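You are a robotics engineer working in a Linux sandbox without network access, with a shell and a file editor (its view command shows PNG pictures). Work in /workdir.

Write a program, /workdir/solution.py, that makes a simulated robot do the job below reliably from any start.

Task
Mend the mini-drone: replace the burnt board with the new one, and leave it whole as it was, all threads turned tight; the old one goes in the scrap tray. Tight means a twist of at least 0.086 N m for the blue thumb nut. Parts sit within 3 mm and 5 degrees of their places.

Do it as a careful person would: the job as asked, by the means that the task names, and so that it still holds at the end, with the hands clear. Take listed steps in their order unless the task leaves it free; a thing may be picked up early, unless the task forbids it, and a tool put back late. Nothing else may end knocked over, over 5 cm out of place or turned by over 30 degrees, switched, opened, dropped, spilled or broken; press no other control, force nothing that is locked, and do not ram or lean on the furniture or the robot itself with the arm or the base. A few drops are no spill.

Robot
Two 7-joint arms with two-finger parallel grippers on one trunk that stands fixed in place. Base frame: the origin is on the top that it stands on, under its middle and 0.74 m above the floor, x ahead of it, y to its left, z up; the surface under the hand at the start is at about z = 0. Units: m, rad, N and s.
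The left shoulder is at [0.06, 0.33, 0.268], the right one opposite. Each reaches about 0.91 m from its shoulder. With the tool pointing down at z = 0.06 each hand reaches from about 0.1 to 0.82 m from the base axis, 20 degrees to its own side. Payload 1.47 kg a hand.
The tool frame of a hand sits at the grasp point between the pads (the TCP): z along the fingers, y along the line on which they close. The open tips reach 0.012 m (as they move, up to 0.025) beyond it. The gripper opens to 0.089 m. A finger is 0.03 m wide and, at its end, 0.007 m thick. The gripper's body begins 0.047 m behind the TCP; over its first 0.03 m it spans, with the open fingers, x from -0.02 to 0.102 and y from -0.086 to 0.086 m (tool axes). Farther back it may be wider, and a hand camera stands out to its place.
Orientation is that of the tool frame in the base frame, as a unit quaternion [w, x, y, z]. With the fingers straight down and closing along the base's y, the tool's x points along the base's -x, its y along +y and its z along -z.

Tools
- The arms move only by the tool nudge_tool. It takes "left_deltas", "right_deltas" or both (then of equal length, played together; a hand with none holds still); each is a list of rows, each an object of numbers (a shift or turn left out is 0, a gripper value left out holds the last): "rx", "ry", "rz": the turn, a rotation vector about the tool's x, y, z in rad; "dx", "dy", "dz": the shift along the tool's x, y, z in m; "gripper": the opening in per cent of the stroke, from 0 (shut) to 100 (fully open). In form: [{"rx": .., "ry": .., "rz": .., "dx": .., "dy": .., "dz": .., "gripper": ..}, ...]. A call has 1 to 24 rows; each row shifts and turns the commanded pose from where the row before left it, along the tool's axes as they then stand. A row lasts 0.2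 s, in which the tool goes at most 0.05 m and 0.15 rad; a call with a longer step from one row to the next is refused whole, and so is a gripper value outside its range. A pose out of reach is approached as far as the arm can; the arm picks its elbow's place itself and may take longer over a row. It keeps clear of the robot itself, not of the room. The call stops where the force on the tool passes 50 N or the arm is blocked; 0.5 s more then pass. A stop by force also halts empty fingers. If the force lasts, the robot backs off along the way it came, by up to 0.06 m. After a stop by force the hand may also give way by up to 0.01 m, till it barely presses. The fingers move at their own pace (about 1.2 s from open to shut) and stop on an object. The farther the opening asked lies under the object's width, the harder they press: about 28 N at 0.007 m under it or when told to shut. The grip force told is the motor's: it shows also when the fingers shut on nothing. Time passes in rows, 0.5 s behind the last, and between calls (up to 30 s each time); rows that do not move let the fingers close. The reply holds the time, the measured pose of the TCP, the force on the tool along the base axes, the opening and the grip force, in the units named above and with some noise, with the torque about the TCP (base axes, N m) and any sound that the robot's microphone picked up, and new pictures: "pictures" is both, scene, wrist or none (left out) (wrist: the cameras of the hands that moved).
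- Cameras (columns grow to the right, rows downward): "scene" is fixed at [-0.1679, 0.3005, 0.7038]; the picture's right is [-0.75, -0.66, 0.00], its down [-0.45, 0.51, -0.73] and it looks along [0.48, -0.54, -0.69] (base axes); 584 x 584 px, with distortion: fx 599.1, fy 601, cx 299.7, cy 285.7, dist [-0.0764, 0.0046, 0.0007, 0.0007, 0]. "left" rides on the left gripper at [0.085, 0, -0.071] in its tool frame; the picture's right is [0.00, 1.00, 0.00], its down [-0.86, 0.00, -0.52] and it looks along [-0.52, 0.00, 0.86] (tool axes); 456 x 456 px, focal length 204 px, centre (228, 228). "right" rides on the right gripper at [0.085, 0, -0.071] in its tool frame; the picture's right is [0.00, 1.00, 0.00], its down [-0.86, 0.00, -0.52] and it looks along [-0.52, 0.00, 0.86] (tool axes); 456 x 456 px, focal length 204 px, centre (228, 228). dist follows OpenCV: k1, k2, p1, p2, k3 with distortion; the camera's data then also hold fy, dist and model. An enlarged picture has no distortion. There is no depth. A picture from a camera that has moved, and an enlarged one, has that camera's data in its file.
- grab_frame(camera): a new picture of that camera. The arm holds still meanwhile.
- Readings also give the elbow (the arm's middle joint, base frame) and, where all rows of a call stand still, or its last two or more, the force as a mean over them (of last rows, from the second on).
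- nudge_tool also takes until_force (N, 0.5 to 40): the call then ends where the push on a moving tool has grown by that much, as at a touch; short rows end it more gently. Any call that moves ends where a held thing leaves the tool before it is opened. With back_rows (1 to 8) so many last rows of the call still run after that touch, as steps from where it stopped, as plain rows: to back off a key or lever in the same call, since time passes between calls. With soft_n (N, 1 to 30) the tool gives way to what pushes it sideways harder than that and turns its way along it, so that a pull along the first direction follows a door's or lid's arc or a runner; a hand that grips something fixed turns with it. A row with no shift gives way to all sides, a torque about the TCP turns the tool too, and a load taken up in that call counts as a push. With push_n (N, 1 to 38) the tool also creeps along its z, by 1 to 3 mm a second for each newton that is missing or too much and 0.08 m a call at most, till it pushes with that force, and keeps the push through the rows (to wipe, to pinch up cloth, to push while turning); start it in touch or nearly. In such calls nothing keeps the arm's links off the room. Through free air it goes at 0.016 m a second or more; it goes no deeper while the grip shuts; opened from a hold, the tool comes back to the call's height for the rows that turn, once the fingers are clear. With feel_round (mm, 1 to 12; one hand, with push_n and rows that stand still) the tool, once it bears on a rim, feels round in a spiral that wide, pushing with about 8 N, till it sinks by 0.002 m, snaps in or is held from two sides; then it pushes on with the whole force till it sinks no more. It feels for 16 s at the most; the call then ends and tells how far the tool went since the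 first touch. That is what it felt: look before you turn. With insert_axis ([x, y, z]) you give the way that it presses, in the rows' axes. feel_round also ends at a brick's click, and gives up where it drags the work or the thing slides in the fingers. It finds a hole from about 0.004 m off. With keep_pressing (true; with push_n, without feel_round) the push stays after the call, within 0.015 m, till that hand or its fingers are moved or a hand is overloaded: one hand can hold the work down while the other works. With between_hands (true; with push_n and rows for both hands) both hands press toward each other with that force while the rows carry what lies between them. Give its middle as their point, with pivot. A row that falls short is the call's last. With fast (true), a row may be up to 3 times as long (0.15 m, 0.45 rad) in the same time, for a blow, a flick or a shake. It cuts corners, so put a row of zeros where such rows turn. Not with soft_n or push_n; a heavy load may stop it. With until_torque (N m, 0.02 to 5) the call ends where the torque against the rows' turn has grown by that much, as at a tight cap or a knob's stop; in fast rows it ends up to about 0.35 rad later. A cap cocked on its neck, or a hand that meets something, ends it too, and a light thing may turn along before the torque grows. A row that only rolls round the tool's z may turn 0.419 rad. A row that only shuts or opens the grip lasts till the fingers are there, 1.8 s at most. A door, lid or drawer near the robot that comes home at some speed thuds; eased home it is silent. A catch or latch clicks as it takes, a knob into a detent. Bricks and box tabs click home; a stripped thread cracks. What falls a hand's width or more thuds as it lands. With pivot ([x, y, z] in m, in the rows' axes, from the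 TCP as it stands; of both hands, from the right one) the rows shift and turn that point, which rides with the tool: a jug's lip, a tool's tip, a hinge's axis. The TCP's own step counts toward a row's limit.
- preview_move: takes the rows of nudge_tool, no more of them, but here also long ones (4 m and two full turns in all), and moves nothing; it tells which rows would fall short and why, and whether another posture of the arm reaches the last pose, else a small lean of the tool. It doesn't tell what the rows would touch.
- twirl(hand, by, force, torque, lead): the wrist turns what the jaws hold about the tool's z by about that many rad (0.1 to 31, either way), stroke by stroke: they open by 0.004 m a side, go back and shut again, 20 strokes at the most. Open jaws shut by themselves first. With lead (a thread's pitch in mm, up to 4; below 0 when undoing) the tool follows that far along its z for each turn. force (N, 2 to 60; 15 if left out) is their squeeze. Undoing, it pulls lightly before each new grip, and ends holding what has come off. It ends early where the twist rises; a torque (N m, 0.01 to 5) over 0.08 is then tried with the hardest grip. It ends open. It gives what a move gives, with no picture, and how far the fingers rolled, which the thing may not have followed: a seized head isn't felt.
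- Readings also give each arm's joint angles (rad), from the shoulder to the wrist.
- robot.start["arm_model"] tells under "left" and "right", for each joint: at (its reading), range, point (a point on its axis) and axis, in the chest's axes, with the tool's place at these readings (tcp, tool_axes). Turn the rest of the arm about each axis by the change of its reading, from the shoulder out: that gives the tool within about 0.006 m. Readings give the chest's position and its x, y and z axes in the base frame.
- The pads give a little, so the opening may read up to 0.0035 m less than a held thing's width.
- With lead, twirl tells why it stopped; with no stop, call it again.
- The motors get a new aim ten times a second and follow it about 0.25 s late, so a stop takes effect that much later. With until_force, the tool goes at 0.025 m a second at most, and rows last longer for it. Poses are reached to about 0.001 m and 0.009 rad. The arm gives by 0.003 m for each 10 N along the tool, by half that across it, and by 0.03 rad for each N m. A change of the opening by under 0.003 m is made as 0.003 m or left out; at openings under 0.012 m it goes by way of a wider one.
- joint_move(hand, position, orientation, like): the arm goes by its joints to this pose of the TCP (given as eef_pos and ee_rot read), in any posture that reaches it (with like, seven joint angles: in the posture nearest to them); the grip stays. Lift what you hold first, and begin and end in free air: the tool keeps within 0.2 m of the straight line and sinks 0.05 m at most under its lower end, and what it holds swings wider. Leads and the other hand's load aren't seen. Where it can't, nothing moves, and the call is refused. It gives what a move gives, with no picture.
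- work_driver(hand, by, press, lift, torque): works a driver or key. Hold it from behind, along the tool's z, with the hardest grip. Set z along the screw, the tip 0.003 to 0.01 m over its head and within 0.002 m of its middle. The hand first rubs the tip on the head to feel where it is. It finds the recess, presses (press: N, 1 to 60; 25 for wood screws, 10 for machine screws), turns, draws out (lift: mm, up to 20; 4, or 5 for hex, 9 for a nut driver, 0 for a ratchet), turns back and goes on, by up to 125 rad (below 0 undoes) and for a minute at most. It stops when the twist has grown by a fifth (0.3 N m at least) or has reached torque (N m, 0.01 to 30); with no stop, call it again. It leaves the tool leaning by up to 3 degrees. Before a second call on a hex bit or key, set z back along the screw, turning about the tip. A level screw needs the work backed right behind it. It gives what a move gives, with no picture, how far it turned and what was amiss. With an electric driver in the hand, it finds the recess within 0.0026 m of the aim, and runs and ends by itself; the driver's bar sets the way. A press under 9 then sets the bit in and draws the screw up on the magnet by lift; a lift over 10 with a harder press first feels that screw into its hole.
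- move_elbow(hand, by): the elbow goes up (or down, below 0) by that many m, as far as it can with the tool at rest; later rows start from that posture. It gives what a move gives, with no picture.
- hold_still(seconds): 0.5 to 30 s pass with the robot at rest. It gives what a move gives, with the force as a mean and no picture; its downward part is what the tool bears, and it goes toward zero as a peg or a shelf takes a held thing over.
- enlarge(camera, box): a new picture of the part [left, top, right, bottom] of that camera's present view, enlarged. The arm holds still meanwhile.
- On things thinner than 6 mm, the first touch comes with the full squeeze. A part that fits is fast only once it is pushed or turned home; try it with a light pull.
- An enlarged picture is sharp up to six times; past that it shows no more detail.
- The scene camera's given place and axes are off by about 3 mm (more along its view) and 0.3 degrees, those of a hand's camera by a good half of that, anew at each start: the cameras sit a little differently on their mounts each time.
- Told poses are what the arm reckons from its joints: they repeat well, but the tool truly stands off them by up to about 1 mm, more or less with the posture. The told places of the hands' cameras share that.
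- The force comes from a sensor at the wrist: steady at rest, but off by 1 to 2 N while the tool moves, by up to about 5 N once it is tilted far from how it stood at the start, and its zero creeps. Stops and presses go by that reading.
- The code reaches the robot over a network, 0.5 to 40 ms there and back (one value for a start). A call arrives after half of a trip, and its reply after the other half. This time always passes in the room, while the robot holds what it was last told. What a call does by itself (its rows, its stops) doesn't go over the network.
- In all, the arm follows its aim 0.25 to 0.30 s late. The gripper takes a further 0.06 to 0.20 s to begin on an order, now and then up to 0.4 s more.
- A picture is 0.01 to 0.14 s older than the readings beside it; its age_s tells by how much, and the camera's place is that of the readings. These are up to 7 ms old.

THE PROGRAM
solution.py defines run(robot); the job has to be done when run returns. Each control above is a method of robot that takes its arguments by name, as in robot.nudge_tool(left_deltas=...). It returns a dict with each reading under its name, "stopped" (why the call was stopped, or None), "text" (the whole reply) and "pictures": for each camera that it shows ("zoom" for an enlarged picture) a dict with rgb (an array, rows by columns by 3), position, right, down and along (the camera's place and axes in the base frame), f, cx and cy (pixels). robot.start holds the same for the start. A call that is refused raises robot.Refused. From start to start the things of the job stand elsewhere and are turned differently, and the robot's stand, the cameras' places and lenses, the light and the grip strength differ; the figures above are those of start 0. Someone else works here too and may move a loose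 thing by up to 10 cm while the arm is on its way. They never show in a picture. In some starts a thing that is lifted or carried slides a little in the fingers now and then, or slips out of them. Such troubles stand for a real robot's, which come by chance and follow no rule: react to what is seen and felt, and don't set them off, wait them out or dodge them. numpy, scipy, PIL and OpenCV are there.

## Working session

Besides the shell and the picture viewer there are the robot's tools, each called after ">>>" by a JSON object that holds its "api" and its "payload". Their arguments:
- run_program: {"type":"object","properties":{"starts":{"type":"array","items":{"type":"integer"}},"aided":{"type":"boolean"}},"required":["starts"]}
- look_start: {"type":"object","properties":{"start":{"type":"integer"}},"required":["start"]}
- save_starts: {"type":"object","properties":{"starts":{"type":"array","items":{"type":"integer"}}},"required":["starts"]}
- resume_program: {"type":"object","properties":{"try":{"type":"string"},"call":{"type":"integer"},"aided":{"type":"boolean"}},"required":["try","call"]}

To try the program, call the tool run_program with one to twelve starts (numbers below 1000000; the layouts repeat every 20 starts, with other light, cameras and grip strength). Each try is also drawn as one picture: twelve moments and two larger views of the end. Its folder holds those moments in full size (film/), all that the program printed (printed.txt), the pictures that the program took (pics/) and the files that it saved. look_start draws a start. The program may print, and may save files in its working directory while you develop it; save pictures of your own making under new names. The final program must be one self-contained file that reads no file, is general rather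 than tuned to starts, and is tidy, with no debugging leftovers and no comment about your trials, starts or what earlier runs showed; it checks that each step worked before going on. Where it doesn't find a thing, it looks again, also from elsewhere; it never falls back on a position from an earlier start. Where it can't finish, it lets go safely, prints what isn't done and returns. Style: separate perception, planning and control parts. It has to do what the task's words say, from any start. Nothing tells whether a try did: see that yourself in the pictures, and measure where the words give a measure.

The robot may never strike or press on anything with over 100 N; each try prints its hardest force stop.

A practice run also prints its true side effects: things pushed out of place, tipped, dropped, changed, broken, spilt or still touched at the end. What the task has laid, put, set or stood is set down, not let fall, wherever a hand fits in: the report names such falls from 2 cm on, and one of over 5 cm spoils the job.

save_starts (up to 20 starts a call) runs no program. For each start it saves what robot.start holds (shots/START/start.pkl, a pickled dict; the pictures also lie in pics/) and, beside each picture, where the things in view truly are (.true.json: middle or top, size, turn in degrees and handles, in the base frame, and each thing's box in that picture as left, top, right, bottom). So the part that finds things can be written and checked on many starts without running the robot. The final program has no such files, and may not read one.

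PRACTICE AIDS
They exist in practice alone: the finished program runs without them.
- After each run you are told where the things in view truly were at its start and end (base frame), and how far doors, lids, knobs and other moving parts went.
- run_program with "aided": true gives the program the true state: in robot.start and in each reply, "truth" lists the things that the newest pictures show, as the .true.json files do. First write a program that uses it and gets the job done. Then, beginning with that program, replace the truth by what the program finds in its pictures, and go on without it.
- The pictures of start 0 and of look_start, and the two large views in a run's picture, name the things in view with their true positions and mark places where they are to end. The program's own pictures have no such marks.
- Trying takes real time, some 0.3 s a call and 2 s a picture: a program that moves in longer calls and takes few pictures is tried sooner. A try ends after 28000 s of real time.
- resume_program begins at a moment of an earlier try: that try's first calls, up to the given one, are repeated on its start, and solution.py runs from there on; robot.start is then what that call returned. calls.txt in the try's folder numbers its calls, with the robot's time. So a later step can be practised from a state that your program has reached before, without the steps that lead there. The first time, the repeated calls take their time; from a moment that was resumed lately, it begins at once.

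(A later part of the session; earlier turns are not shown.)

```bash
cd /workdir && cat src/30_table.py src/40_plan.py
```

```text
# ======================================================================================
# Perception: the table from above
# ======================================================================================

class Grid:
    """Square cells on a level plane; columns run along the base's x and rows along its y."""

    def __init__(self, x0, x1, y0, y1, grain):
        self.corner, self.grain = np.array([x0, y0]), grain
        self.x, self.y = np.meshgrid(np.arange(x0, x1, grain), np.arange(y0, y1, grain))

    def place(self, cell):
        return self.corner + np.asarray(cell) * self.grain

    def read(self, layer, points):
        cells = np.round((np.asarray(points)[..., :2] - self.corner) / self.grain).astype(int)
        return layer[cells[..., 1].clip(0, layer.shape[0] - 1), cells[..., 0].clip(0, layer.shape[1] - 1)]

    def near(self, point, radius):
        return np.hypot(self.x - point[0], self.y - point[1]) < radius

    def under(self, frame, half_x, half_y):
        along, dx, dy = heading(yaw_of(frame)), self.x - frame[0, 3], self.y - frame[1, 3]
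        return (np.abs(dx * along[0] + dy * along[1]) < half_x) & (np.abs(dy * along[0] - dx * along[1]) < half_y)

    def brush(self, width):
        return cv2.getStructuringElement(cv2.MORPH_ELLIPSE, (2 * round(width / self.grain / 2) + 1,) * 2)

    def depth_in(self, mask):
        return cv2.distanceTransform(mask.astype(np.uint8), cv2.DIST_L2, 5) * self.grain

    def flatten(self, view, z):
        """The picture laid onto the plane at height z, and the cells that it shows."""
        pixels = view.project(np.stack([self.x, self.y, np.full_like(self.x, z)], -1)).astype(np.float32)
        shrink = self.grain / view.grain_at(np.array([self.x.mean(), self.y.mean(), z]))
        rgb = cv2.GaussianBlur(view.rgb, (0, 0), 0.4 * shrink) if shrink > 1.5 else view.rgb
        rgb = cv2.remap(rgb, pixels[..., 0], pixels[..., 1], cv2.INTER_LINEAR, borderMode=cv2.BORDER_REPLICATE)
        return rgb, view.shows(pixels)


TABLE = Grid(0.0, 0.58, -0.50, 0.28, 1.5 * MM)


def patch(point, half, grain=0.6 * MM):
    return Grid(point[0] - half, point[0] + half, point[1] - half, point[1] + half, grain)


def coloured(rgb, name):
    red, green, blue = np.moveaxis(rgb + 3, -1, 0)
    if name == "teal":
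        return (green > 1.7 * red) & (blue > 0.75 * green) & (blue < 1.3 * green) & (green > 30)
    if name == "blue":
        return (blue > 1.45 * green) & (blue > 2 * red) & (blue > 45)
    if name == "green":
        return (green > 1.35 * red) & (green > 1.15 * blue) & (green > 20)
    if name == "red":
        return (red > 1.9 * green) & (blue < 1.25 * green) & (red > 40)
    if name == "pink":
        return (red > 1.25 * green) & (red < 2.1 * green) & (blue > 1.03 * green) & (green > 45)
    return (red > 1.5 * green) & (green > 1.25 * blue) & (red > 28)         # scorched brown


def blobs(grid, view, z, colour, least, most, gaps=0.005):
    """Patches of that colour and area on the plane z, as level poses with x along their length."""
    rgb, shown = grid.flatten(view, z)
    mask = (coloured(cv2.GaussianBlur(rgb, (0, 0), 0.7), colour) & shown).astype(np.uint8)
    mask = cv2.morphologyEx(mask, cv2.MORPH_CLOSE, grid.brush(gaps))
    found = []
    for outline in cv2.findContours(mask, cv2.RETR_EXTERNAL, cv2.CHAIN_APPROX_NONE)[0]:
        area = (cv2.contourArea(cv2.convexHull(outline)) + len(outline) / 2) * grid.grain ** 2
        if least < area < most:
            middle, (wide, high), angle = cv2.minAreaRect(outline)
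            score = 1 - abs(np.log(area / np.sqrt(least * most))) / np.log(most / least)
            found.append((score, level([*grid.place(middle), z], np.radians(angle + 90 * (high > wide)))))
    return sorted(found, key=lambda item: -item[0])


def likenesses(grid, view, z, model, where, step, count, full_turn=2 * np.pi):
    """The places on the plane z that look most like the model's painting, with their scores."""
    rgb, shown = grid.flatten(view, z)
    best, best_yaw = np.full(shown.shape, -1.0), np.zeros(shown.shape)
    for yaw in np.arange(0, full_turn - 1e-6, step):
        painting, mask = model.picture(yaw, grid.grain)
        mean = (painting * mask[..., None]).sum((0, 1)) / mask.sum()
        pattern = (painting - mean) * mask[..., None]
        agree = sum(cv2.filter2D(rgb[..., c], -1, pattern[..., c]) for c in range(3))
        spread = cv2.filter2D((rgb ** 2).sum(-1), -1, mask) - (cv2.filter2D(rgb, -1, mask) ** 2).sum(-1) / mask.sum()
        score = agree / np.sqrt((pattern ** 2).sum() * (np.maximum(spread, 0) + 150 * mask.sum()))
        best_yaw[score > best] = yaw
        best = np.maximum(best, score)
    best[~(shown & where)] = -1
    found = []
    for _ in range(count):
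        row, column = np.unravel_index(np.argmax(best), best.shape)
        place = grid.place((column, row))
        found.append((best[row, column], level([*place, z], best_yaw[row, column])))
        best[grid.near(place, 0.6 * model.size[0])] = -1
    return found


def sightings(grid, view, model, z, where=True):
    """Where a part that stands at height z may be, best first, as (score, pose)."""
    coarse = grid.grain > 1 * MM
    if model is CANOPY:
        found = blobs(grid, view, z + 0.01, "teal", 0.0022, 0.0075)
    elif model is NUT:
        found = blobs(grid, view, z + 0.007, "blue", 0.00009, 0.0006, gaps=0.003)
    elif model is DRONE:
        found = likenesses(grid, view, z + 0.028, model, where, np.radians(7.5), 2, np.pi)
    elif model is BOARD:
        found = likenesses(grid, view, z + 0.007, model, where, np.radians(15 if coarse else 10), 4 if coarse else 2)
        if coarse:
            found += blobs(grid, view, z + 0.005, "green", 0.00025, 0.0025, gaps=0.015)
    else:
        found = likenesses(grid, view, z, model, where, np.radians(6), 1)
    where = np.broadcast_to(where, grid.x.shape)
    return [(score, level([*frame[:2, 3], z], yaw_of(frame))) for score, frame in found
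            if score > 0.3 and grid.read(where, frame[:2, 3])]


def agreed(per_view, gap=0.02):
    """Sightings of several views merged; those that several views share come first."""
    merged = []
    for score, frame in sorted(sum(per_view, []), key=lambda item: -item[0]):
        same = [item for item in merged if flat_gap(item[1][:2, 3], frame[:2, 3]) < gap]
        if same:
            same[0][0] += score
        else:
            merged.append([score, frame])
    return sorted(merged, key=lambda item: -item[0])


def regions_with(mask, seeds):
    """The connected regions of the mask that hold any of the seed cells."""
    labels = cv2.connectedComponents(mask.astype(np.uint8))[1]
    return mask & np.isin(labels, labels[seeds & mask])


def bare_table(views, drone):
    """The cells that show plain table in every view that has them; blank paper farther off is left out."""
    seen, taken = np.zeros((2,) + TABLE.x.shape, bool)
    for view in views:
        rgb, shown = TABLE.flatten(view, 0.0)
        rgb = cv2.GaussianBlur(rgb, (0, 0), 0.8) + 5
        light = rgb.mean(-1)
        tint = rgb / light[..., None]
        middle = shown & (TABLE.x < 0.4)
        if middle.sum() < 1000:
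            continue
        stained = np.abs(tint - np.median(tint[middle], axis=0)).max(-1) > 0.11
        dark = light < 0.45 * np.median(light[middle])
        marked = np.abs(light / cv2.GaussianBlur(light, (0, 0), 2.5) - 1) > 0.055
        seen |= shown
        taken |= shown & (stained | dark | marked)
    taken = cv2.morphologyEx(taken.astype(np.uint8), cv2.MORPH_CLOSE, TABLE.brush(0.02))
    count, labels, stats, _ = cv2.connectedComponentsWithStats(taken)
    specks = stats[:, cv2.CC_STAT_AREA] * TABLE.grain ** 2 < 3e-5
    plain = (seen & ((taken == 0) | specks[labels])).astype(np.uint8)
    plain[[0, -1]] = plain[:, [0, -1]] = 0
    return regions_with(cv2.morphologyEx(plain, cv2.MORPH_OPEN, TABLE.brush(0.02)) > 0, TABLE.x < drone[0, 3] + 0.1)


def scorched_area(view, board):
    """Square metres of brown burn marks on a board."""
    grid = patch(board[:2, 3], 0.02, 0.3 * MM)
    rgb, shown = grid.flatten(view, board[2, 3] + 0.007)
    brown = coloured(cv2.GaussianBlur(rgb, (0, 0), 1.0), "brown") & shown & grid.under(board, 0.013, 0.015)
    return cv2.morphologyEx(brown.astype(np.uint8), cv2.MORPH_OPEN, grid.brush(1.2 * MM)).sum() * grid.grain ** 2


def recognise(views, part, guess, slack):
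    """The part's pose in close pictures of the place where it was guessed to be, or None."""
    model = part.model
    reach = 0.02 if model is NUT and part.mounted else 0.035 + 0.6 * model.size[0]
    seen = sightings(patch(guess[:2, 3], reach), views[0], model, guess[2, 3])
    for _, start in sorted(seen, key=lambda item: flat_gap(item[1][:2, 3], guess[:2, 3]) - 0.1 * item[0]):
        if model is NUT or model is CANOPY and np.cos(yaw_of(start) - yaw_of(guess)) < 0:
            start = level(start[:3, 3], yaw_of(guess) if model is NUT else yaw_of(start) + np.pi)
        frame, share = fit_in_depth(views, model, fit(views[:1], model, start, AT_HEIGHT)[0], slack)
        if share > 0.55 and (part.burnt is None or part.burnt == (scorched_area(views[0], frame) > 2e-5)):
            return frame
    return None


def mount_from(views, frames):
    """The part's true place and the shift of the camera that explain where views at several yaws saw it."""
    yaws = [turn([0, 0, yaw_of(view.told)]) for view in views]
    terms = np.vstack([np.c_[np.eye(2), -yaw[:2, :2]] for yaw in yaws])
    x, y, across, along = np.linalg.lstsq(terms, np.ravel([frame[:2, 3] for frame in frames]), rcond=None)[0]
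    return np.array([x, y]), np.r_[views[0].told[:3, :3].T @ yaws[0] @ [across, along, 0], 0, 0, 0]


def fit_in_depth(views, model, start, slack):
    """Fit a part whose height and tilt are open, from starts along the first camera's line of sight."""
    sight = views[0].eye - start[:3, 3]
    tilts = [(0, 0)] + [(0.3 * x, 0.3 * y) for x, y in rectangle(-0.7, 0.7, -0.7, 0.7) if slack is FREE and model is BOARD]
    best = start, 0.0
    for (about_x, about_y), rise in itertools.product(tilts, (0, 0.006, -0.006)):
        guess = shifted(start, sight * rise / sight[2]) @ pose(axes=turn([about_x, about_y, 0]))
        best = max(best, fit(views, model, guess, slack), key=lambda item: item[1])
        if not 0.12 < best[1] < 0.72:
            break
    frame, share = best
    return (frame, share) if tilt_of(frame) > 0.05 else (level(frame[:3, 3], yaw_of(frame)), share)


# ======================================================================================
# Planning
# ======================================================================================

MAST = np.array([0.0, 0.0])
LEFT_SHOULDER = np.array([0.06, 0.33])
RIGHT_SHOULDER = np.array([0.06, -0.33])
CRUISE = 0.135            # height of the TCP at which hand and load pass over the work
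REACH = 0.69              # from the shoulder, with the fingers pointing down
STROKE = 0.089
FINGER_HALF_WIDTH, FINGER_THICKNESS = 0.015, 0.007
STEADYING_GAP, STEADYING_LEAN = 0.04, 0.65      # of the right hand while it holds the drone down
HAND_UNDERSIDE = np.vstack([box(np.linspace(-0.02, 0.035, 3), np.linspace(-0.086, 0.086, 7), [-0.047]),
                            box(np.linspace(0.055, 0.102, 3), np.linspace(-0.03, 0.03, 3), [-0.047])])


def tip_reach(opening):
    """How far the fingertips reach beyond the TCP."""
    return np.interp(opening, [0, 0.016, 0.034, 0.045, 0.06, 0.089], [0.0243, 0.0251, 0.0246, 0.0235, 0.0209, 0.0123])


def easy_yaw(place):
    """The yaw of the tool at which the wrist's last joint stands in the middle of its range."""
    return np.pi + np.arctan2(place[1] - LEFT_SHOULDER[1], place[0] - LEFT_SHOULDER[0])


def wrist_angle(frame):
    return wrap(tool_yaw(frame) - easy_yaw(frame[:3, 3]))


def rows_along(poses, stride=0.03, swing=0.145):
    """The rows that take the tool through the poses without winding the wrist past its ends."""
    rows = []
    for start, end in zip(poses, poses[1:]):
        yaws = [easy_yaw(frame[:3, 3]) + wrist_angle(frame) for frame in (start, end)]
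        leans = [turn([0, 0, -yaw]) @ frame[:3, :3] for yaw, frame in zip(yaws, (start, end))]
        lean, way = turn_vector(leans[0].T @ leans[1]), end[:3, 3] - start[:3, 3]
        count = int(max(np.linalg.norm(way) / stride, (abs(yaws[1] - yaws[0]) + np.linalg.norm(lean)) / swing)) + 1
        steps = [pose(start[:3, 3] + s * way, turn([0, 0, np.interp(s, [0, 1], yaws)]) @ leans[0] @ turn(s * lean))
                 for s in np.linspace(0, 1, count + 1)]
        for step in (inverse(a) @ b for a, b in zip(steps, steps[1:])):
            rows.append(dict(zip(("dx", "dy", "dz", "rx", "ry", "rz"), map(float, (*step[:3, 3], *turn_vector(step))))))
    return rows


def route(start, goal):
    """Poses from start to goal: up, across where the hand is free to turn, and down."""
    def way_out(frame):
        above = raised(frame, max(0.0, CRUISE - frame[2, 3]))
        clear = above.copy()
        for column in (MAST, RIGHT_SHOULDER):
            clear[:2, 3] = column + (clear[:2, 3] - column) * max(1.0, 0.19 / flat_gap(clear[:2, 3], column))
        return [frame, above, clear]

    turning = np.linalg.norm(turn_vector(inverse(start) @ goal))
    if flat_gap(start[:2, 3], goal[:2, 3]) < 0.07 and turning < 0.35:
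        top = max(start[2, 3], goal[2, 3])
        poses = [start, raised(start, top - start[2, 3]), raised(goal, top - goal[2, 3]), goal]
    else:
        poses = way_out(start) + way_out(goal)[::-1]
    return [start] + [a for a, b in zip(poses[1:], poses) if not np.allclose(a, b, atol=1e-3) and a is not goal] + [goal]


class Layout:
    """What a survey shows of the table: the tray, the pad, bare cells, and how high the rest may stand."""

    def __init__(self, views, drone):
        self.bare = bare_table(views, drone)
        trays = agreed([blobs(TABLE, view, 0.012, "red", 0.006, 0.02) for view in views])
        pads = agreed([blobs(TABLE, view, PAD_HEIGHT, "pink", 0.004, 0.011) for view in views])
        self.tray = trays[0][1] if trays else None
        self.pad = pads[0][1] if pads else None
        self.heights = np.zeros(TABLE.x.shape)
        known = TABLE.under(drone, 0.115, 0.115)
        for corner in carry(drone, DUCTS):
            self.heights[TABLE.near(corner, 0.05)] = PLATE_Z
        for frame, half, height in ((self.pad, 0.045, PAD_HEIGHT), (self.tray, 0.053, 0.022)):
            if frame is not None:
                known |= TABLE.under(frame, half + 0.012, half + 0.012)
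                self.heights[TABLE.under(frame, half, half)] = height
        if self.tray is not None:
            self.heights[TABLE.under(self.tray, 0.044, 0.044)] = TRAY_FLOOR
        bulky = cv2.morphologyEx((~self.bare & ~known).astype(np.uint8), cv2.MORPH_OPEN, TABLE.brush(0.065)) > 0
        self.depth = TABLE.depth_in(bulky)
        leaning = regions_with(bulky, (TABLE.x > TABLE.x.max() - 0.01) & (np.abs(TABLE.y - drone[1, 3]) < 0.1))
        slope = np.maximum(self.depth, np.cumsum(leaning, axis=1) * TABLE.grain)      # the leaflet rises from its foot
        self.heights[bulky] = np.minimum(0.06 + 1.3 * slope[bulky], 0.27)
        self.clearance, self.elbow_room = TABLE.depth_in(self.bare), TABLE.depth_in(~bulky)

    def settled(self, frame):
        """The pose of a part that lies flat, set onto the table, the pad or the tray's floor if it is about that high."""
        grounds = np.r_[0.0, self.heights[TABLE.near(frame[:2, 3], 0.01) & (self.heights < 0.01)]]
        drop = min(frame[2, 3] - grounds, key=abs)
        return raised(frame, -drop) if tilt_of(frame) < 0.01 and abs(drop) < 0.004 else frame

    def crowding(self, frame):
        """How deep, in metres, the hand's body may dip into what stands around."""
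        points = carry(frame, HAND_UNDERSIDE)
        return float(np.maximum(TABLE.read(self.heights, points) + 0.01 - points[:, 2], 0).mean())

    def spot_for(self, radius, near, taken):
        """The handiest bare place for a part of that radius, away from the (place, radius) pairs in taken."""
        room = np.minimum.reduce([self.clearance] + [np.hypot(TABLE.x - place[0], TABLE.y - place[1]) - size
                                                     for place, size in taken])
        worth = (np.minimum(room, radius + 0.02) + 0.3 * np.minimum(self.elbow_room, 0.08)
                 - 0.2 * np.hypot(TABLE.x - near[0], TABLE.y - near[1]))
        usable = (room > radius) & (TABLE.x > 0.1) & (TABLE.y > -0.4) & TABLE.near(LEFT_SHOULDER, REACH)
        usable &= ~TABLE.near(MAST, 0.18) & ~TABLE.near(RIGHT_SHOULDER, 0.22) & ~TABLE.near(LEFT_SHOULDER, 0.3)
        if not usable.any():
            raise Setback("there is no free place on the table")
        row, column = np.unravel_index(np.argmax(np.where(usable, worth, -1)), worth.shape)
        return np.array([*TABLE.place((column, row)), 0.0])


def awkwardness(frame, layout):
    """A cost for a pose of the tool: crowding, nearness to the robot's columns, an arm or a wrist near its ends."""
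    body = carry(frame, HAND_UNDERSIDE)[:, :2]
    columns = sum(max(0.0, 0.1 - np.linalg.norm(body - column, axis=1).min()) for column in (MAST, RIGHT_SHOULDER))
    wrist = abs(wrist_angle(frame))
    stretch = max(0.0, flat_gap(carry(frame, [0, 0, -0.25]), LEFT_SHOULDER) - REACH)
    return 150 * layout.crowding(frame) + 25 * columns + 30 * stretch + 0.05 * wrist + 20 * max(0.0, wrist - 2.7)


def by_cost(options):
    return [option for _, option in sorted(options, key=lambda item: item[0])]


def lookouts(point, yaw, layout):
    """Pairs of tool poses whose camera looks down on the point from two sides, best first."""
    options = []
    for swing, (cost, leads) in itertools.product(np.arange(-3, 5) * np.pi / 4,
                                                  ((0, (0.06, 0)), (0.6, (0, -0.055)), (1.2, (-0.05, -0.1)))):
        pair = [tool_pose(point + lead * heading(yaw + swing) + [0, 0, 0.11], yaw + swing) for lead in leads]
        options.append((cost + 0.15 * abs(swing) + max(awkwardness(frame, layout) for frame in pair), pair))
    return by_cost(options)


def set_down_poses(spot, grip, yaw, layout):
    """Tool poses that stand the held part on the spot, best first."""
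    options = []
    for swing in np.arange(-5, 7) * np.pi / 6:
        tool = level(spot, 0) @ inverse(grip)
        tool = level(spot, yaw + swing - tool_yaw(tool)) @ inverse(grip)
        options.append((0.1 * abs(swing) + awkwardness(tool, layout), tool))
    return by_cost(options)


def tray_poses(tray, grip, layout):
    """Tool poses that lay the held board on the tray's floor, the fingers clear of its rim."""
    options = []
    for quarter, along, across, pitch in itertools.product(range(4), (0, 0.02, -0.02), (0, 0.01, -0.01), (0, 0.25, -0.25)):
        square = level([*tray[:2, 3], TRAY_FLOOR], yaw_of(tray) + quarter * np.pi / 2)
        tool = square @ pose([along, across, 0.017 * abs(pitch)], turn([0, pitch, 0])) @ inverse(grip)
        options.append((10 * abs(along) + 30 * abs(across) + 3 * abs(pitch) + awkwardness(tool, layout), tool))
    return by_cost(options)


def steadying_poses(drone, layout):
    """Poses of the right tool with both fingertips on a duct's rim, leaning away from the nuts, best first."""
    studs = carry(drone, [[STUD_X, 0, 0], [-STUD_X, 0, 0]])
    chord = np.sqrt(DUCT_RADIUS ** 2 - (STEADYING_GAP / 2 + FINGER_THICKNESS / 2) ** 2)
    options = []
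    for duct, toward in itertools.product(carry(drone, DUCTS), np.radians(np.arange(-130, 41, 10))):
        axes = turn([0, 0, toward + np.pi]) @ turn([0, -STEADYING_LEAN, 0]) @ FINGERS_DOWN
        touch = np.array([*duct[:2], DUCT_HEIGHT]) + chord * heading(toward)
        tool = pose(touch - axes @ [FINGER_HALF_WIDTH, 0, tip_reach(STEADYING_GAP)], axes)
        wrist = carry(tool, [0, 0, -0.25])
        near_nuts = 0.1 - ((touch - studs) @ heading(toward)).min()
        folded = max(0.0, 0.29 - flat_gap(wrist, RIGHT_SHOULDER)) + max(0.0, RIGHT_SHOULDER[1] - 0.05 - wrist[1])
        options.append((300 * layout.crowding(tool) + 30 * near_nuts + 20 * folded, tool))
    return by_cost(options)


def plain_grasp(part, frame, quarter=0):
    """The tool square over the part, its fingertips a little above the part's underside."""
    return frame @ tool_pose([0, 0, part.tip_height + tip_reach(part.width)], quarter * np.pi / 2)


def mounted_grasps(part, layout):
    """Tool poses that take a part off the drone, best first."""
    tools = [plain_grasp(part, part.pose, quarter) for quarter in (part.quarters if part.model is NUT else (0, 2))]
    return by_cost([(awkwardness(tool, layout), tool) for tool in tools])


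def screwing_grasps(nut):
    """Tool poses around a nut with the wrist wound back, which also turns the camera away from the right hand."""
    place = nut.pose[:3, 3]
    return [plain_grasp(nut, level(place, easy_yaw(place) + wrist)) for wrist in np.radians([150, 120, 90, 60, -150])]


def bite(part, tool, frame):
    """How much of the part's two sides the fingers would hold."""
    half, top = part.model.size[1] / 2, part.model.size[2]
    rim = carry(inverse(tool) @ frame, box(np.linspace(-half, half, 9), np.linspace(-half, half, 9), [top]))
    sides = [rim[(sign * rim[:, 1] > 0.6 * half) & (np.abs(rim[:, 0]) < FINGER_HALF_WIDTH)] for sign in (1, -1)]
    return min(np.clip(tip_reach(part.width) - side[:, 2], 0, top).mean() if len(side) else 0.0 for side in sides)


def grasps(part, layout):
    """Tool poses that take a loose part, best first. The fingers keep off the table and the pad."""
    frame, tip = part.pose, tip_reach(part.width)
    upright = level(frame[:3, 3], yaw_of(frame))
    tilt = turn_vector(frame[:3, :3] @ upright[:3, :3].T)
    sides = np.outer([1, -1], [part.width / 2, part.opening / 2 + FINGER_THICKNESS]).ravel()
    tips = box(np.linspace(-FINGER_HALF_WIDTH, FINGER_HALF_WIDTH, 5), sides, [tip])
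    options = []
    for quarter, follow, pitch in itertools.product(part.quarters, (1, 0.5, 0) if tilt_of(frame) else (1,),
                                                    (0, 0.3, -0.3, 0.5, -0.5)):
        axes = turn(follow * tilt) @ plain_grasp(part, upright, quarter)[:3, :3] @ turn([0, pitch, 0])
        tool = pose(carry(frame, [0, 0, part.tip_height]) - tip * axes[:, 2], axes)
        points = carry(tool, tips)
        ground = TABLE.read(layout.heights, points) * (TABLE.read(layout.depth, points) == 0)
        tool = tool @ pose([0, 0, -max(0.0, (ground + 0.0015 - points[:, 2]).max()) / -axes[2, 2]])
        cost = 0.8 * (part.model is BOARD and quarter % 2) + 2 * abs(pitch) + 0.3 * (1 - follow)
        options.append((cost + 600 * max(0.0, 0.0055 - bite(part, tool, frame)) + awkwardness(tool, layout), tool))
    return by_cost(options)


def held_as(part, tool):
    """The part's pose in the tool frame once the jaws have centred and squared it."""
    grip = inverse(tool) @ part.pose
    axis = grip[:3, np.argmax(np.abs(grip[1, :2]))]
    if part.model is NUT:
        axis = np.cross(grip[:3, 2], np.cross([0, 1, 0], grip[:3, 2]))
        side = axis / np.linalg.norm(axis)
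        grip[:3, :2] = np.c_[np.cross(side, grip[:3, 2]), side]
        axis = side
    middle = carry(grip, [0, 0, part.model.size[2] / 2]) * [1, 0, 1]
    axes = turn(np.cross(axis, [0, np.sign(axis[1]), 0])) @ grip[:3, :3]
    return pose(middle - axes[:, 2] * part.model.size[2] / 2, axes)
```

```bash
cd /workdir && cat src/50_control.py src/60_bench.py
```

```text
# ======================================================================================
# Control
# ======================================================================================

GIVE = 0.0003             # metres that the arm yields along the tool for each newton
ROLL_ROW = 0.41           # the longest row that only rolls
SETTLE = [{}] * 4         # rows in which the arm comes to rest


def quaternion(frame):
    x, y, z, w = map(float, Rotation.from_matrix(frame[:3, :3]).as_quat())
    return [w, x, y, z]


def jaws(opening):
    return {"gripper": float(np.clip(100 * opening / STROKE, 0, 100))}


def rolls(angle, most=ROLL_ROW):
    count = int(abs(angle) / most) + 1
    return [{"rz": float(angle / count)}] * count


def after(frame, rows):
    """The pose that the rows lead to."""
    for row in rows:
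        frame = frame @ pose([row.get(key, 0) for key in ("dx", "dy", "dz")], turn([row.get(key, 0) for key in ("rx", "ry", "rz")]))
    return frame


class Helper:
    """The right arm. It keeps out of the way, except while it holds the drone down."""

    RESTS = ((pose([0.298, -0.33, 0.87], turn([0, 1.8, 0]) @ turn([0, 0, np.pi])), [0, -0.7, 0, 1.3, 0, 1.2, 0]),
             (tool_pose([0.36, -0.36, 0.58], -0.5), [0, -0.2, 0, 1.2, 0, 2.2, -2.7]))
    AT_WORK = [0.1, -0.3, 0, 2.5, 0.5, 1.3, 0.7]
    HOVER = 0.12

    def __init__(self, robot):
        self.robot = robot
        self.tool = None                    # its pose on the drone, while it is at work there
        self.height = 0.0
        self.stowed = False

    def swing(self, frame, joints):
        """Move by the joints; tells whether the arm could."""
        try:
            self.robot.joint_move(hand="right", position=frame[:3, 3].tolist(), orientation=quaternion(frame), like=joints)
        except self.robot.Refused:
            return False
        return True

    def sink(self, by, stride, first=(), **options):
        """Go straight down, or up; gives why the move was stopped, if it was."""
        count = int(abs(by) / stride) + 1
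        row = dict(zip(("dx", "dy", "dz"), (-self.tool[2, :3] * by / count).tolist()))
        reply = self.robot.nudge_tool(right_deltas=[*first, *[row] * count], **options)
        self.height = reply["right_eef_pos"][2] - self.tool[2, 3]
        return reply["stopped"]

    def hold_down(self, poses):
        """Press on the drone, at the first of the poses that the arm can take."""
        self.stowed = False
        self.tool = next((tool for tool in poses if self.swing(raised(tool, self.HOVER), self.AT_WORK)), None)
        if self.tool is None:
            raise Setback("the right hand can't reach the drone")
        self.sink(self.HOVER - 0.025, 0.02, first=[jaws(STEADYING_GAP)], until_force=8)
        if not self.sink(self.height + 0.006, 0.0015, until_force=3) or abs(self.height) > 0.005:
            raise Setback("the right hand didn't meet the drone's rim")
        reply = self.robot.nudge_tool(right_deltas=[{}] * 6, push_n=10, keep_pressing=True,
                                      insert_axis=(-self.tool[2, :3]).tolist())
        if reply["right_eef_pos"][2] < self.tool[2, 3] - 0.006:
            raise Setback("the right hand slid off the drone's rim")

    def stow(self):
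        """Lift the hand off, and point the arm upward, clear of the left arm's ways."""
        if self.tool is not None:
            self.sink(self.height - self.HOVER, 0.02)
            self.tool = None
        self.stowed = self.stowed or any(self.swing(frame, joints) for frame, joints in self.RESTS)
        if not self.stowed:
            raise Trouble("the right arm can't be moved out of the way")


class Hand:
    """The left arm, its gripper and its camera.

    The joints move in coarse steps, so the measured pose scatters round the commanded one,
    from which all rows start. Both are kept: pose and aim.
    """

    WRIST_END = 2.85

    def __init__(self, robot):
        self.robot = robot
        self.mount = np.zeros(6)
        self.load = None                    # the part that it holds,
        self.grip = None                    # that part's pose in the tool frame,
        self.grip_seen = None               # and that pose as the camera last saw it
        self.rest()
        self.aim = self.pose
        self.lens = View(robot.grab_frame(camera="left")["pictures"]["left"])
        self.lens_place = inverse(self.pose) @ self.lens.told

    def note(self, reply):
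        w, x, y, z = reply["left_ee_rot"]
        self.pose = pose(reply["left_eef_pos"], Rotation.from_quat([x, y, z, w]).as_matrix())
        self.width = reply["left_grip_width"]
        self.wrist = reply["left_joint angles"][6]      # falls as the tool rolls forward, the way that tightens
        self.force = np.array(reply.get("left_mean force", reply["left_ft_force"]), float)
        return reply

    def play(self, rows, **options):
        """Run the rows; gives why they were stopped, if they were."""
        for first in range(0, len(rows), 24):
            reply = self.note(self.robot.nudge_tool(left_deltas=rows[first:first + 24], **options))
            stopped = reply["stopped"]
            self.aim = self.pose if stopped or "out of reach" in reply["text"] else after(self.aim, rows[first:first + 24])
            if self.load and (self.width < self.load.width - 0.005 or "left the tool" in (stopped or "")):
                part, self.load = self.load, None
                part.state, part.pose = ASTRAY, level([*self.pose[:2, 3], 0], 0)
                raise Setback(f"the {part.name} slipped out of the fingers")
            if stopped:
                return stopped
        return None

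    def rest(self):
        self.note(self.robot.hold_still(seconds=0.5))

    def rows_in_reach(self, rows):
        """How many of the rows the arm can follow."""
        short = re.search(r"fall short: rows? (\d+)", self.robot.preview_move(left_deltas=rows)["text"])
        return int(short.group(1)) - 1 if short else len(rows)

    def can_reach(self, *poses):
        rows = rows_along(route(self.aim, poses[0]) + list(poses[1:]), stride=0.2, swing=0.7)
        return len(rows) <= 24 and self.rows_in_reach(rows) == len(rows)

    def go(self, goal, within=0.004):
        """Move through free air."""
        poses = route(self.aim, goal)
        for _ in range(2):
            stopped = self.play(rows_along(poses, stride=0.025 if self.load else 0.035) + SETTLE)
            miss = inverse(self.aim) @ self.pose
            gap = np.linalg.norm(miss[:3, 3]) + 0.05 * np.linalg.norm(turn_vector(miss))
            trust = 0.25 if gap < 0.002 else 1.0
            self.aim = self.aim @ pose(trust * miss[:3, 3], turn(trust * turn_vector(miss)))
            short = np.linalg.norm(self.aim[:3, 3] - goal[:3, 3])
            if stopped or short > 0.04:
                break
            if short < (0.001 if within < 0.01 else within):
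                return
            poses = [self.aim, goal]
        if stopped or short > within:
            raise Setback(f"the arm didn't get through: {stopped or 'out of reach'}")

    def shift(self, by, stride=0.02):
        self.play(rows_along([self.aim, shifted(self.aim, by)], stride) + [{}])

    def feel(self, by, force=3.0, stride=0.0015):
        """Move slowly by that much, or till something is touched; tells which."""
        start, along = self.aim, np.divide(by, np.linalg.norm(by))
        if not self.play(rows_along([start, shifted(start, by)], stride), until_force=force):
            return False
        self.aim = shifted(start, along * ((self.pose - start)[:3, 3] @ along))
        return True

    def open(self, opening):
        self.load = None
        if abs(self.width - opening) > 0.002:
            self.play([jaws(opening)])

    def shut_on(self, part):
        """Close the fingers; tells whether they hold something of the part's width."""
        self.play([jaws(0)])
        return -0.004 < self.width - part.width < 0.0025

    def take(self, part, grip):
        part.state, self.load, self.grip, self.grip_seen = HELD, part, grip, None

    def pull(self):
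        """Lift what is gripped a little and set it back; gives the upward force on the tool while it was up."""
        self.play([{"dz": -0.002}] * 2 + SETTLE)
        self.rest()
        force = self.force[2]
        self.play([{"dz": 0.002}] * 2)
        return force

    def twirl(self, torque):
        self.note(self.robot.twirl(hand="left", by=1.5, force=60, torque=torque, lead=PITCH / MM))
        self.aim = self.pose

    def meets(self, torque):
        """Roll forward slowly; tells whether what is gripped resists with that twist."""
        return "torque" in (self.play(rolls(0.7, 0.03), until_torque=torque) or "")

    def roll_room(self):
        """How far the tool can roll about its z from here, backward and forward."""
        return [sign * min(0.24 * max(0, self.rows_in_reach([{"rz": sign * 0.24}] * 24) - 1), self.WRIST_END + sign * self.wrist)
                for sign in (-1, 1)]

    def hidden(self):
        """Boxes around the fingers and the load, which the camera can't see through."""
        inner, tip = self.width / 2, tip_reach(self.width)
        boxes = [box((-0.016, 0.016), (side * inner, side * (inner + spread)), heights)
                 for side in (1, -1) for spread, heights in ((0.012, (-0.02, tip)), (0.045, (-0.05, -0.01)))]
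        boxes.append(box((-0.02, 0.035), (-0.09, 0.09), (-0.07, -0.045)))
        if self.load:
            x, y, z = self.load.model.size + 0.002
            boxes.append(carry(self.grip, box((-x / 2, x / 2), (-y / 2, y / 2), (0, z))))
        return [carry(self.pose, corners) for corners in boxes]

    def view_of(self, picture, masked=True):
        view = View(picture, self.mount)
        self.pose = view.told @ inverse(self.lens_place)
        view.hide(self.hidden() if masked else ())
        return view

    def look_around(self):
        return self.view_of(self.robot.grab_frame(camera="left")["pictures"]["left"])

    def look_at(self, point, field, masked=True):
        """An enlarged picture that shows about field metres around the point."""
        local = carry(inverse(self.pose @ self.lens_place), point)
        side = self.lens.rgb.shape[0]
        size = int(np.clip(self.lens.focal[0] * field / local[2], side / 6, side))
        left, top = np.clip(self.lens.centre + self.lens.focal * local[:2] / local[2] - size / 2, 0, side - size).astype(int).tolist()
        picture = self.robot.enlarge(camera="left", box=[left, top, left + size, top + size])["pictures"]["zoom"]
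        return self.view_of(picture, masked)



# ======================================================================================
# Tracking
# ======================================================================================

HALF_TURN = level([0, 0, 0], np.pi)
SURVEYS = ((([0.30, -0.05, 0.33], 0.5 * np.pi), ([0.33, -0.08, 0.33], np.pi)),
           (([0.20, 0.05, 0.24], 0.75 * np.pi), ([0.40, 0.05, 0.30], 0.5 * np.pi), ([0.34, -0.25, 0.28], 1.25 * np.pi)))


class Bench:
    """Keeps track of the things on the table, by looking at them with the hand camera."""

    def __init__(self, hand):
        self.hand = hand
        self.drone, self.layout = None, None
        self.nuts = [Part(f"{name} nut", NUT, 0.0024, 0.010, 0.008, seat=(x, 0, 0.02))
                     for name, x in (("first", STUD_X), ("second", -STUD_X))]
        self.canopy = Part("canopy", CANOPY, 0.006, 0.013, STUD_HEIGHT)
        self.old_board = Part("burnt board", BOARD, 0.0018, 0.012, burnt=True)
        self.new_board = Part("new board", BOARD, 0.0018, 0.012, 0.014, burnt=False, state=ASIDE)
        self.plate = Part("drone", BARE_PLATE)
        self.parts = [self.canopy, self.old_board, self.new_board, self.plate, *self.nuts]

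    def loose_parts(self):
        return [part for part in self.parts if part.state in (ASIDE, SCRAPPED) and part.pose is not None]

    def survey(self, stations=SURVEYS[0]):
        """Wide pictures from above: they renew the layout and the drone's rough place."""
        views = []
        self.hand.open(STROKE)
        for place, yaw in stations:
            self.hand.go(tool_pose(place, yaw))
            views.append(self.hand.look_around())
        where = ~TABLE.near(MAST, 0.12) & ~TABLE.near(RIGHT_SHOULDER, 0.13)
        if self.drone is not None:
            where &= TABLE.near(self.drone[:2, 3], 0.15)
        found = agreed([sightings(TABLE, view, DRONE, 0.0, where) for view in views])
        if not found:
            raise Setback("the drone isn't in view")
        place, yaw = found[0][1][:3, 3], yaw_of(found[0][1])
        before = np.pi if self.drone is None else yaw_of(self.drone)
        self.put_drone(level(place, before + wrap(4 * (yaw - before)) / 4))      # the ducts look alike each quarter turn
        if stations is SURVEYS[0] or self.layout is None:
            self.layout = Layout(views, self.drone)
        return views

    def put_drone(self, frame):
        """Note the drone's place. Its frame keeps pointing the way it did."""
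        yaw = yaw_of(frame)
        if np.cos(yaw - (np.pi if self.drone is None else yaw_of(self.drone))) < 0:
            yaw += np.pi
        self.drone = level([*frame[:2, 3], PLATE_Z], yaw)
        for part in self.parts:
            if part.mounted:
                part.pose = raised(self.drone @ part.seat, part.rise)

    def guesses(self, part):
        """Places to look for a part: where it was last seen, then, with the hand free, what surveys show."""
        if part.pose is not None:
            yield part.pose
        for stations in () if self.hand.load else SURVEYS:
            views = self.survey(stations)
            if part.mounted:
                yield part.pose
            else:
                yield from self.candidates(views, part)

    def candidates(self, views, part):
        where = (self.layout.depth < 0.02) & ~TABLE.near(MAST, 0.05)
        for other in self.loose_parts() + [nut for nut in self.nuts if nut.mounted]:
            if other.model is part.model and other is not part:
                where &= ~TABLE.near(other.pose[:2, 3], 0.015)
        found = agreed([sightings(TABLE, view, part.model, 0.002, where) for view in views])
        return by_cost([(-score * (0.4 if flat_gap(frame[:2, 3], self.drone[:2, 3]) < 0.1 else 1), frame)
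                        for score, frame in found])[:3]

    def look_down(self, point, field, yaw=None):
        """Close pictures from above: from two places, or with a load in the hand from one."""
        pairs = lookouts(point, tool_yaw(self.hand.pose) if yaw is None else yaw, self.layout)
        for pair in pairs[:12]:
            stops = pair[:1] if self.hand.load else pair
            if self.hand.can_reach(*stops):
                views = []
                for stop in stops:
                    self.hand.go(stop, within=0.03)
                    views.append(self.hand.look_at(point, field))
                return views
        return []

    def find(self, part, yaw=None):
        """Measure a part's pose, searching for it if it has gone. Gives the pictures."""
        for guess in self.guesses(part):
            field = 0.13 if part.mounted else part.model.size[0] + 0.05
            views = self.look_down(carry(guess, [0, 0, part.model.size[2] / 2]), field, yaw)
            frame = recognise(views, part, guess, LYING if part.mounted or part.model is NUT else FREE) if views else None
            if frame is not None:
                part.pose = frame if part.mounted else self.layout.settled(frame)
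                return views
        raise Setback(f"the {part.name} isn't in view")

    def find_drone(self, yaw=None):
        """Measure the drone's pose by the uppermost part on its plate. Gives the pictures."""
        top = next(part for part in self.parts if part.mounted)
        views = self.find(top, yaw)
        frame = top.pose
        if self.hand.mount.any():
            frame = fit(views, top.model, level([*frame[:2, 3], PLATE_Z], yaw_of(frame)), AT_HEIGHT)[0]
        if top.model is BOARD:
            plate, share = fit(views, PLATE, frame, AT_HEIGHT)
            frame = plate if share > 0.5 else frame
        if top is not self.canopy and top is not self.new_board:
            top.seat = self.new_board.seat = np.eye(4) if np.cos(yaw_of(frame) - yaw_of(self.drone)) > 0 else HALF_TURN
        self.put_drone(frame)
        return views

    def find_tray(self):
        """Measure the tray's pose. Gives it, and the pictures."""
        rough = self.layout.tray
        views = self.look_down(rough[:3, 3] + [0, 0, 0.02], 0.16) if rough is not None else []
        if views:
            tray, share = fit(views, TRAY, level([*rough[:2, 3], 0], yaw_of(rough)), AT_HEIGHT, reach=8 * MM)
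            if share > 0.35:
                return tray, views
        raise Setback("the scrap tray isn't in view")

    def in_tray(self, part):
        """Whether the part is seen to lie inside the tray."""
        tray, views = self.find_tray()
        frame = recognise(views, part, part.pose, FREE)
        return frame is not None and np.abs(inverse(tray) @ frame)[:2, 3].max() < 0.04

    def calibrate(self):
        """Correct the hand camera's mount from pictures of the canopy all round."""
        hand, canopy = self.hand, self.canopy
        views = self.find_drone()
        middle = carry(canopy.pose, [0, 0, 0.02])
        for swing in (0.5, 0, -0.5):
            stop = tool_pose(middle + [0, 0, 0.075], easy_yaw(middle) + swing * np.pi)
            hand.go(stop)
            views.append(hand.look_at(middle, 0.11))
        frames = [recognise([view], canopy, canopy.pose, LYING) for view in views]
        if any(frame is None for frame in frames):
            raise Setback("the canopy isn't in every picture")
        place, mount = mount_from(views, frames)
        views[0].correct(mount)
        frame, _ = fit(views, CANOPY, level([*place, PLATE_Z], yaw_of(frames[0])), AT_HEIGHT, with_mount=True)
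        if min(support([view], CANOPY, frame) for view in views) < 0.6:
            raise Setback("the pictures of the canopy don't agree")
        hand.mount = views[0].mount
        self.put_drone(frame)

    def confirm(self, part):
        """One more picture of a part, from just above it; gives how it has to be moved to fit that picture."""
        view = self.hand.look_at(carry(part.pose, [0, 0, 0.006]), part.model.size[0] + 0.03)
        frame, share = fit([view], part.model, part.pose, AT_HEIGHT * [1, 1, 1, 1, 1, 1e-3 if part.model is NUT else 1])
        if share < 0.5:
            raise Setback(f"the {part.name} isn't where it was")
        change, part.pose = frame @ inverse(part.pose), frame
        return change

    def check_grip(self):
        """See whether the load has slid in the fingers since the last look; gives by how much."""
        hand, model = self.hand, self.hand.load.model
        grip = hand.grip if hand.grip_seen is None else hand.grip_seen
        view = hand.look_at(carry(hand.pose @ grip, [0, 0, 0.006]), model.size[0] + 0.03, masked=False)
        guess = hand.pose @ grip
        frame, share = fit([view], model, guess, IN_JAWS, reach=4 * MM, axes=hand.pose[:3, :3])
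        if share < 0.45:
            return np.inf
        corners = box(*[(-0.5, 0.5)] * 2, [0.5]) * model.size * (0.1 if model is NUT else 1)
        slid = np.abs(view.project(carry(frame, corners)) - view.project(carry(guess, corners))).mean(0).max()
        slid *= view.grain_at(frame[:3, 3]) * (hand.grip_seen is not None)
        if slid > 0.25 * MM:
            hand.grip = inverse(hand.pose) @ frame @ inverse(hand.grip_seen) @ hand.grip
        if slid > 0.25 * MM or hand.grip_seen is None:
            hand.grip_seen = inverse(hand.pose) @ frame
        return slid

    def seat_error(self, part):
        """How a part that was put on stands against its place: sideways, in height and in angle."""
        seat = self.drone @ part.seat
        views = self.look_down(carry(seat, [0, 0, part.model.size[2] / 2]), 0.11 if part is self.canopy else 0.09)
        frame = recognise(views, part, part.pose, LYING if part.model is NUT else FREE) if views else None
        if frame is None:
            return np.inf, np.inf, np.inf
        part.pose = frame
        if part is not self.canopy:
            base, share = fit(views, CANOPY if part.model is NUT else PLATE, self.drone, LYING)
            seat = base @ part.seat if share > 0.4 else seat
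        error = inverse(seat) @ frame
        return np.hypot(*error[:2, 3]), error[2, 3], 0.0 if part.model is NUT else np.linalg.norm(turn_vector(error))
```

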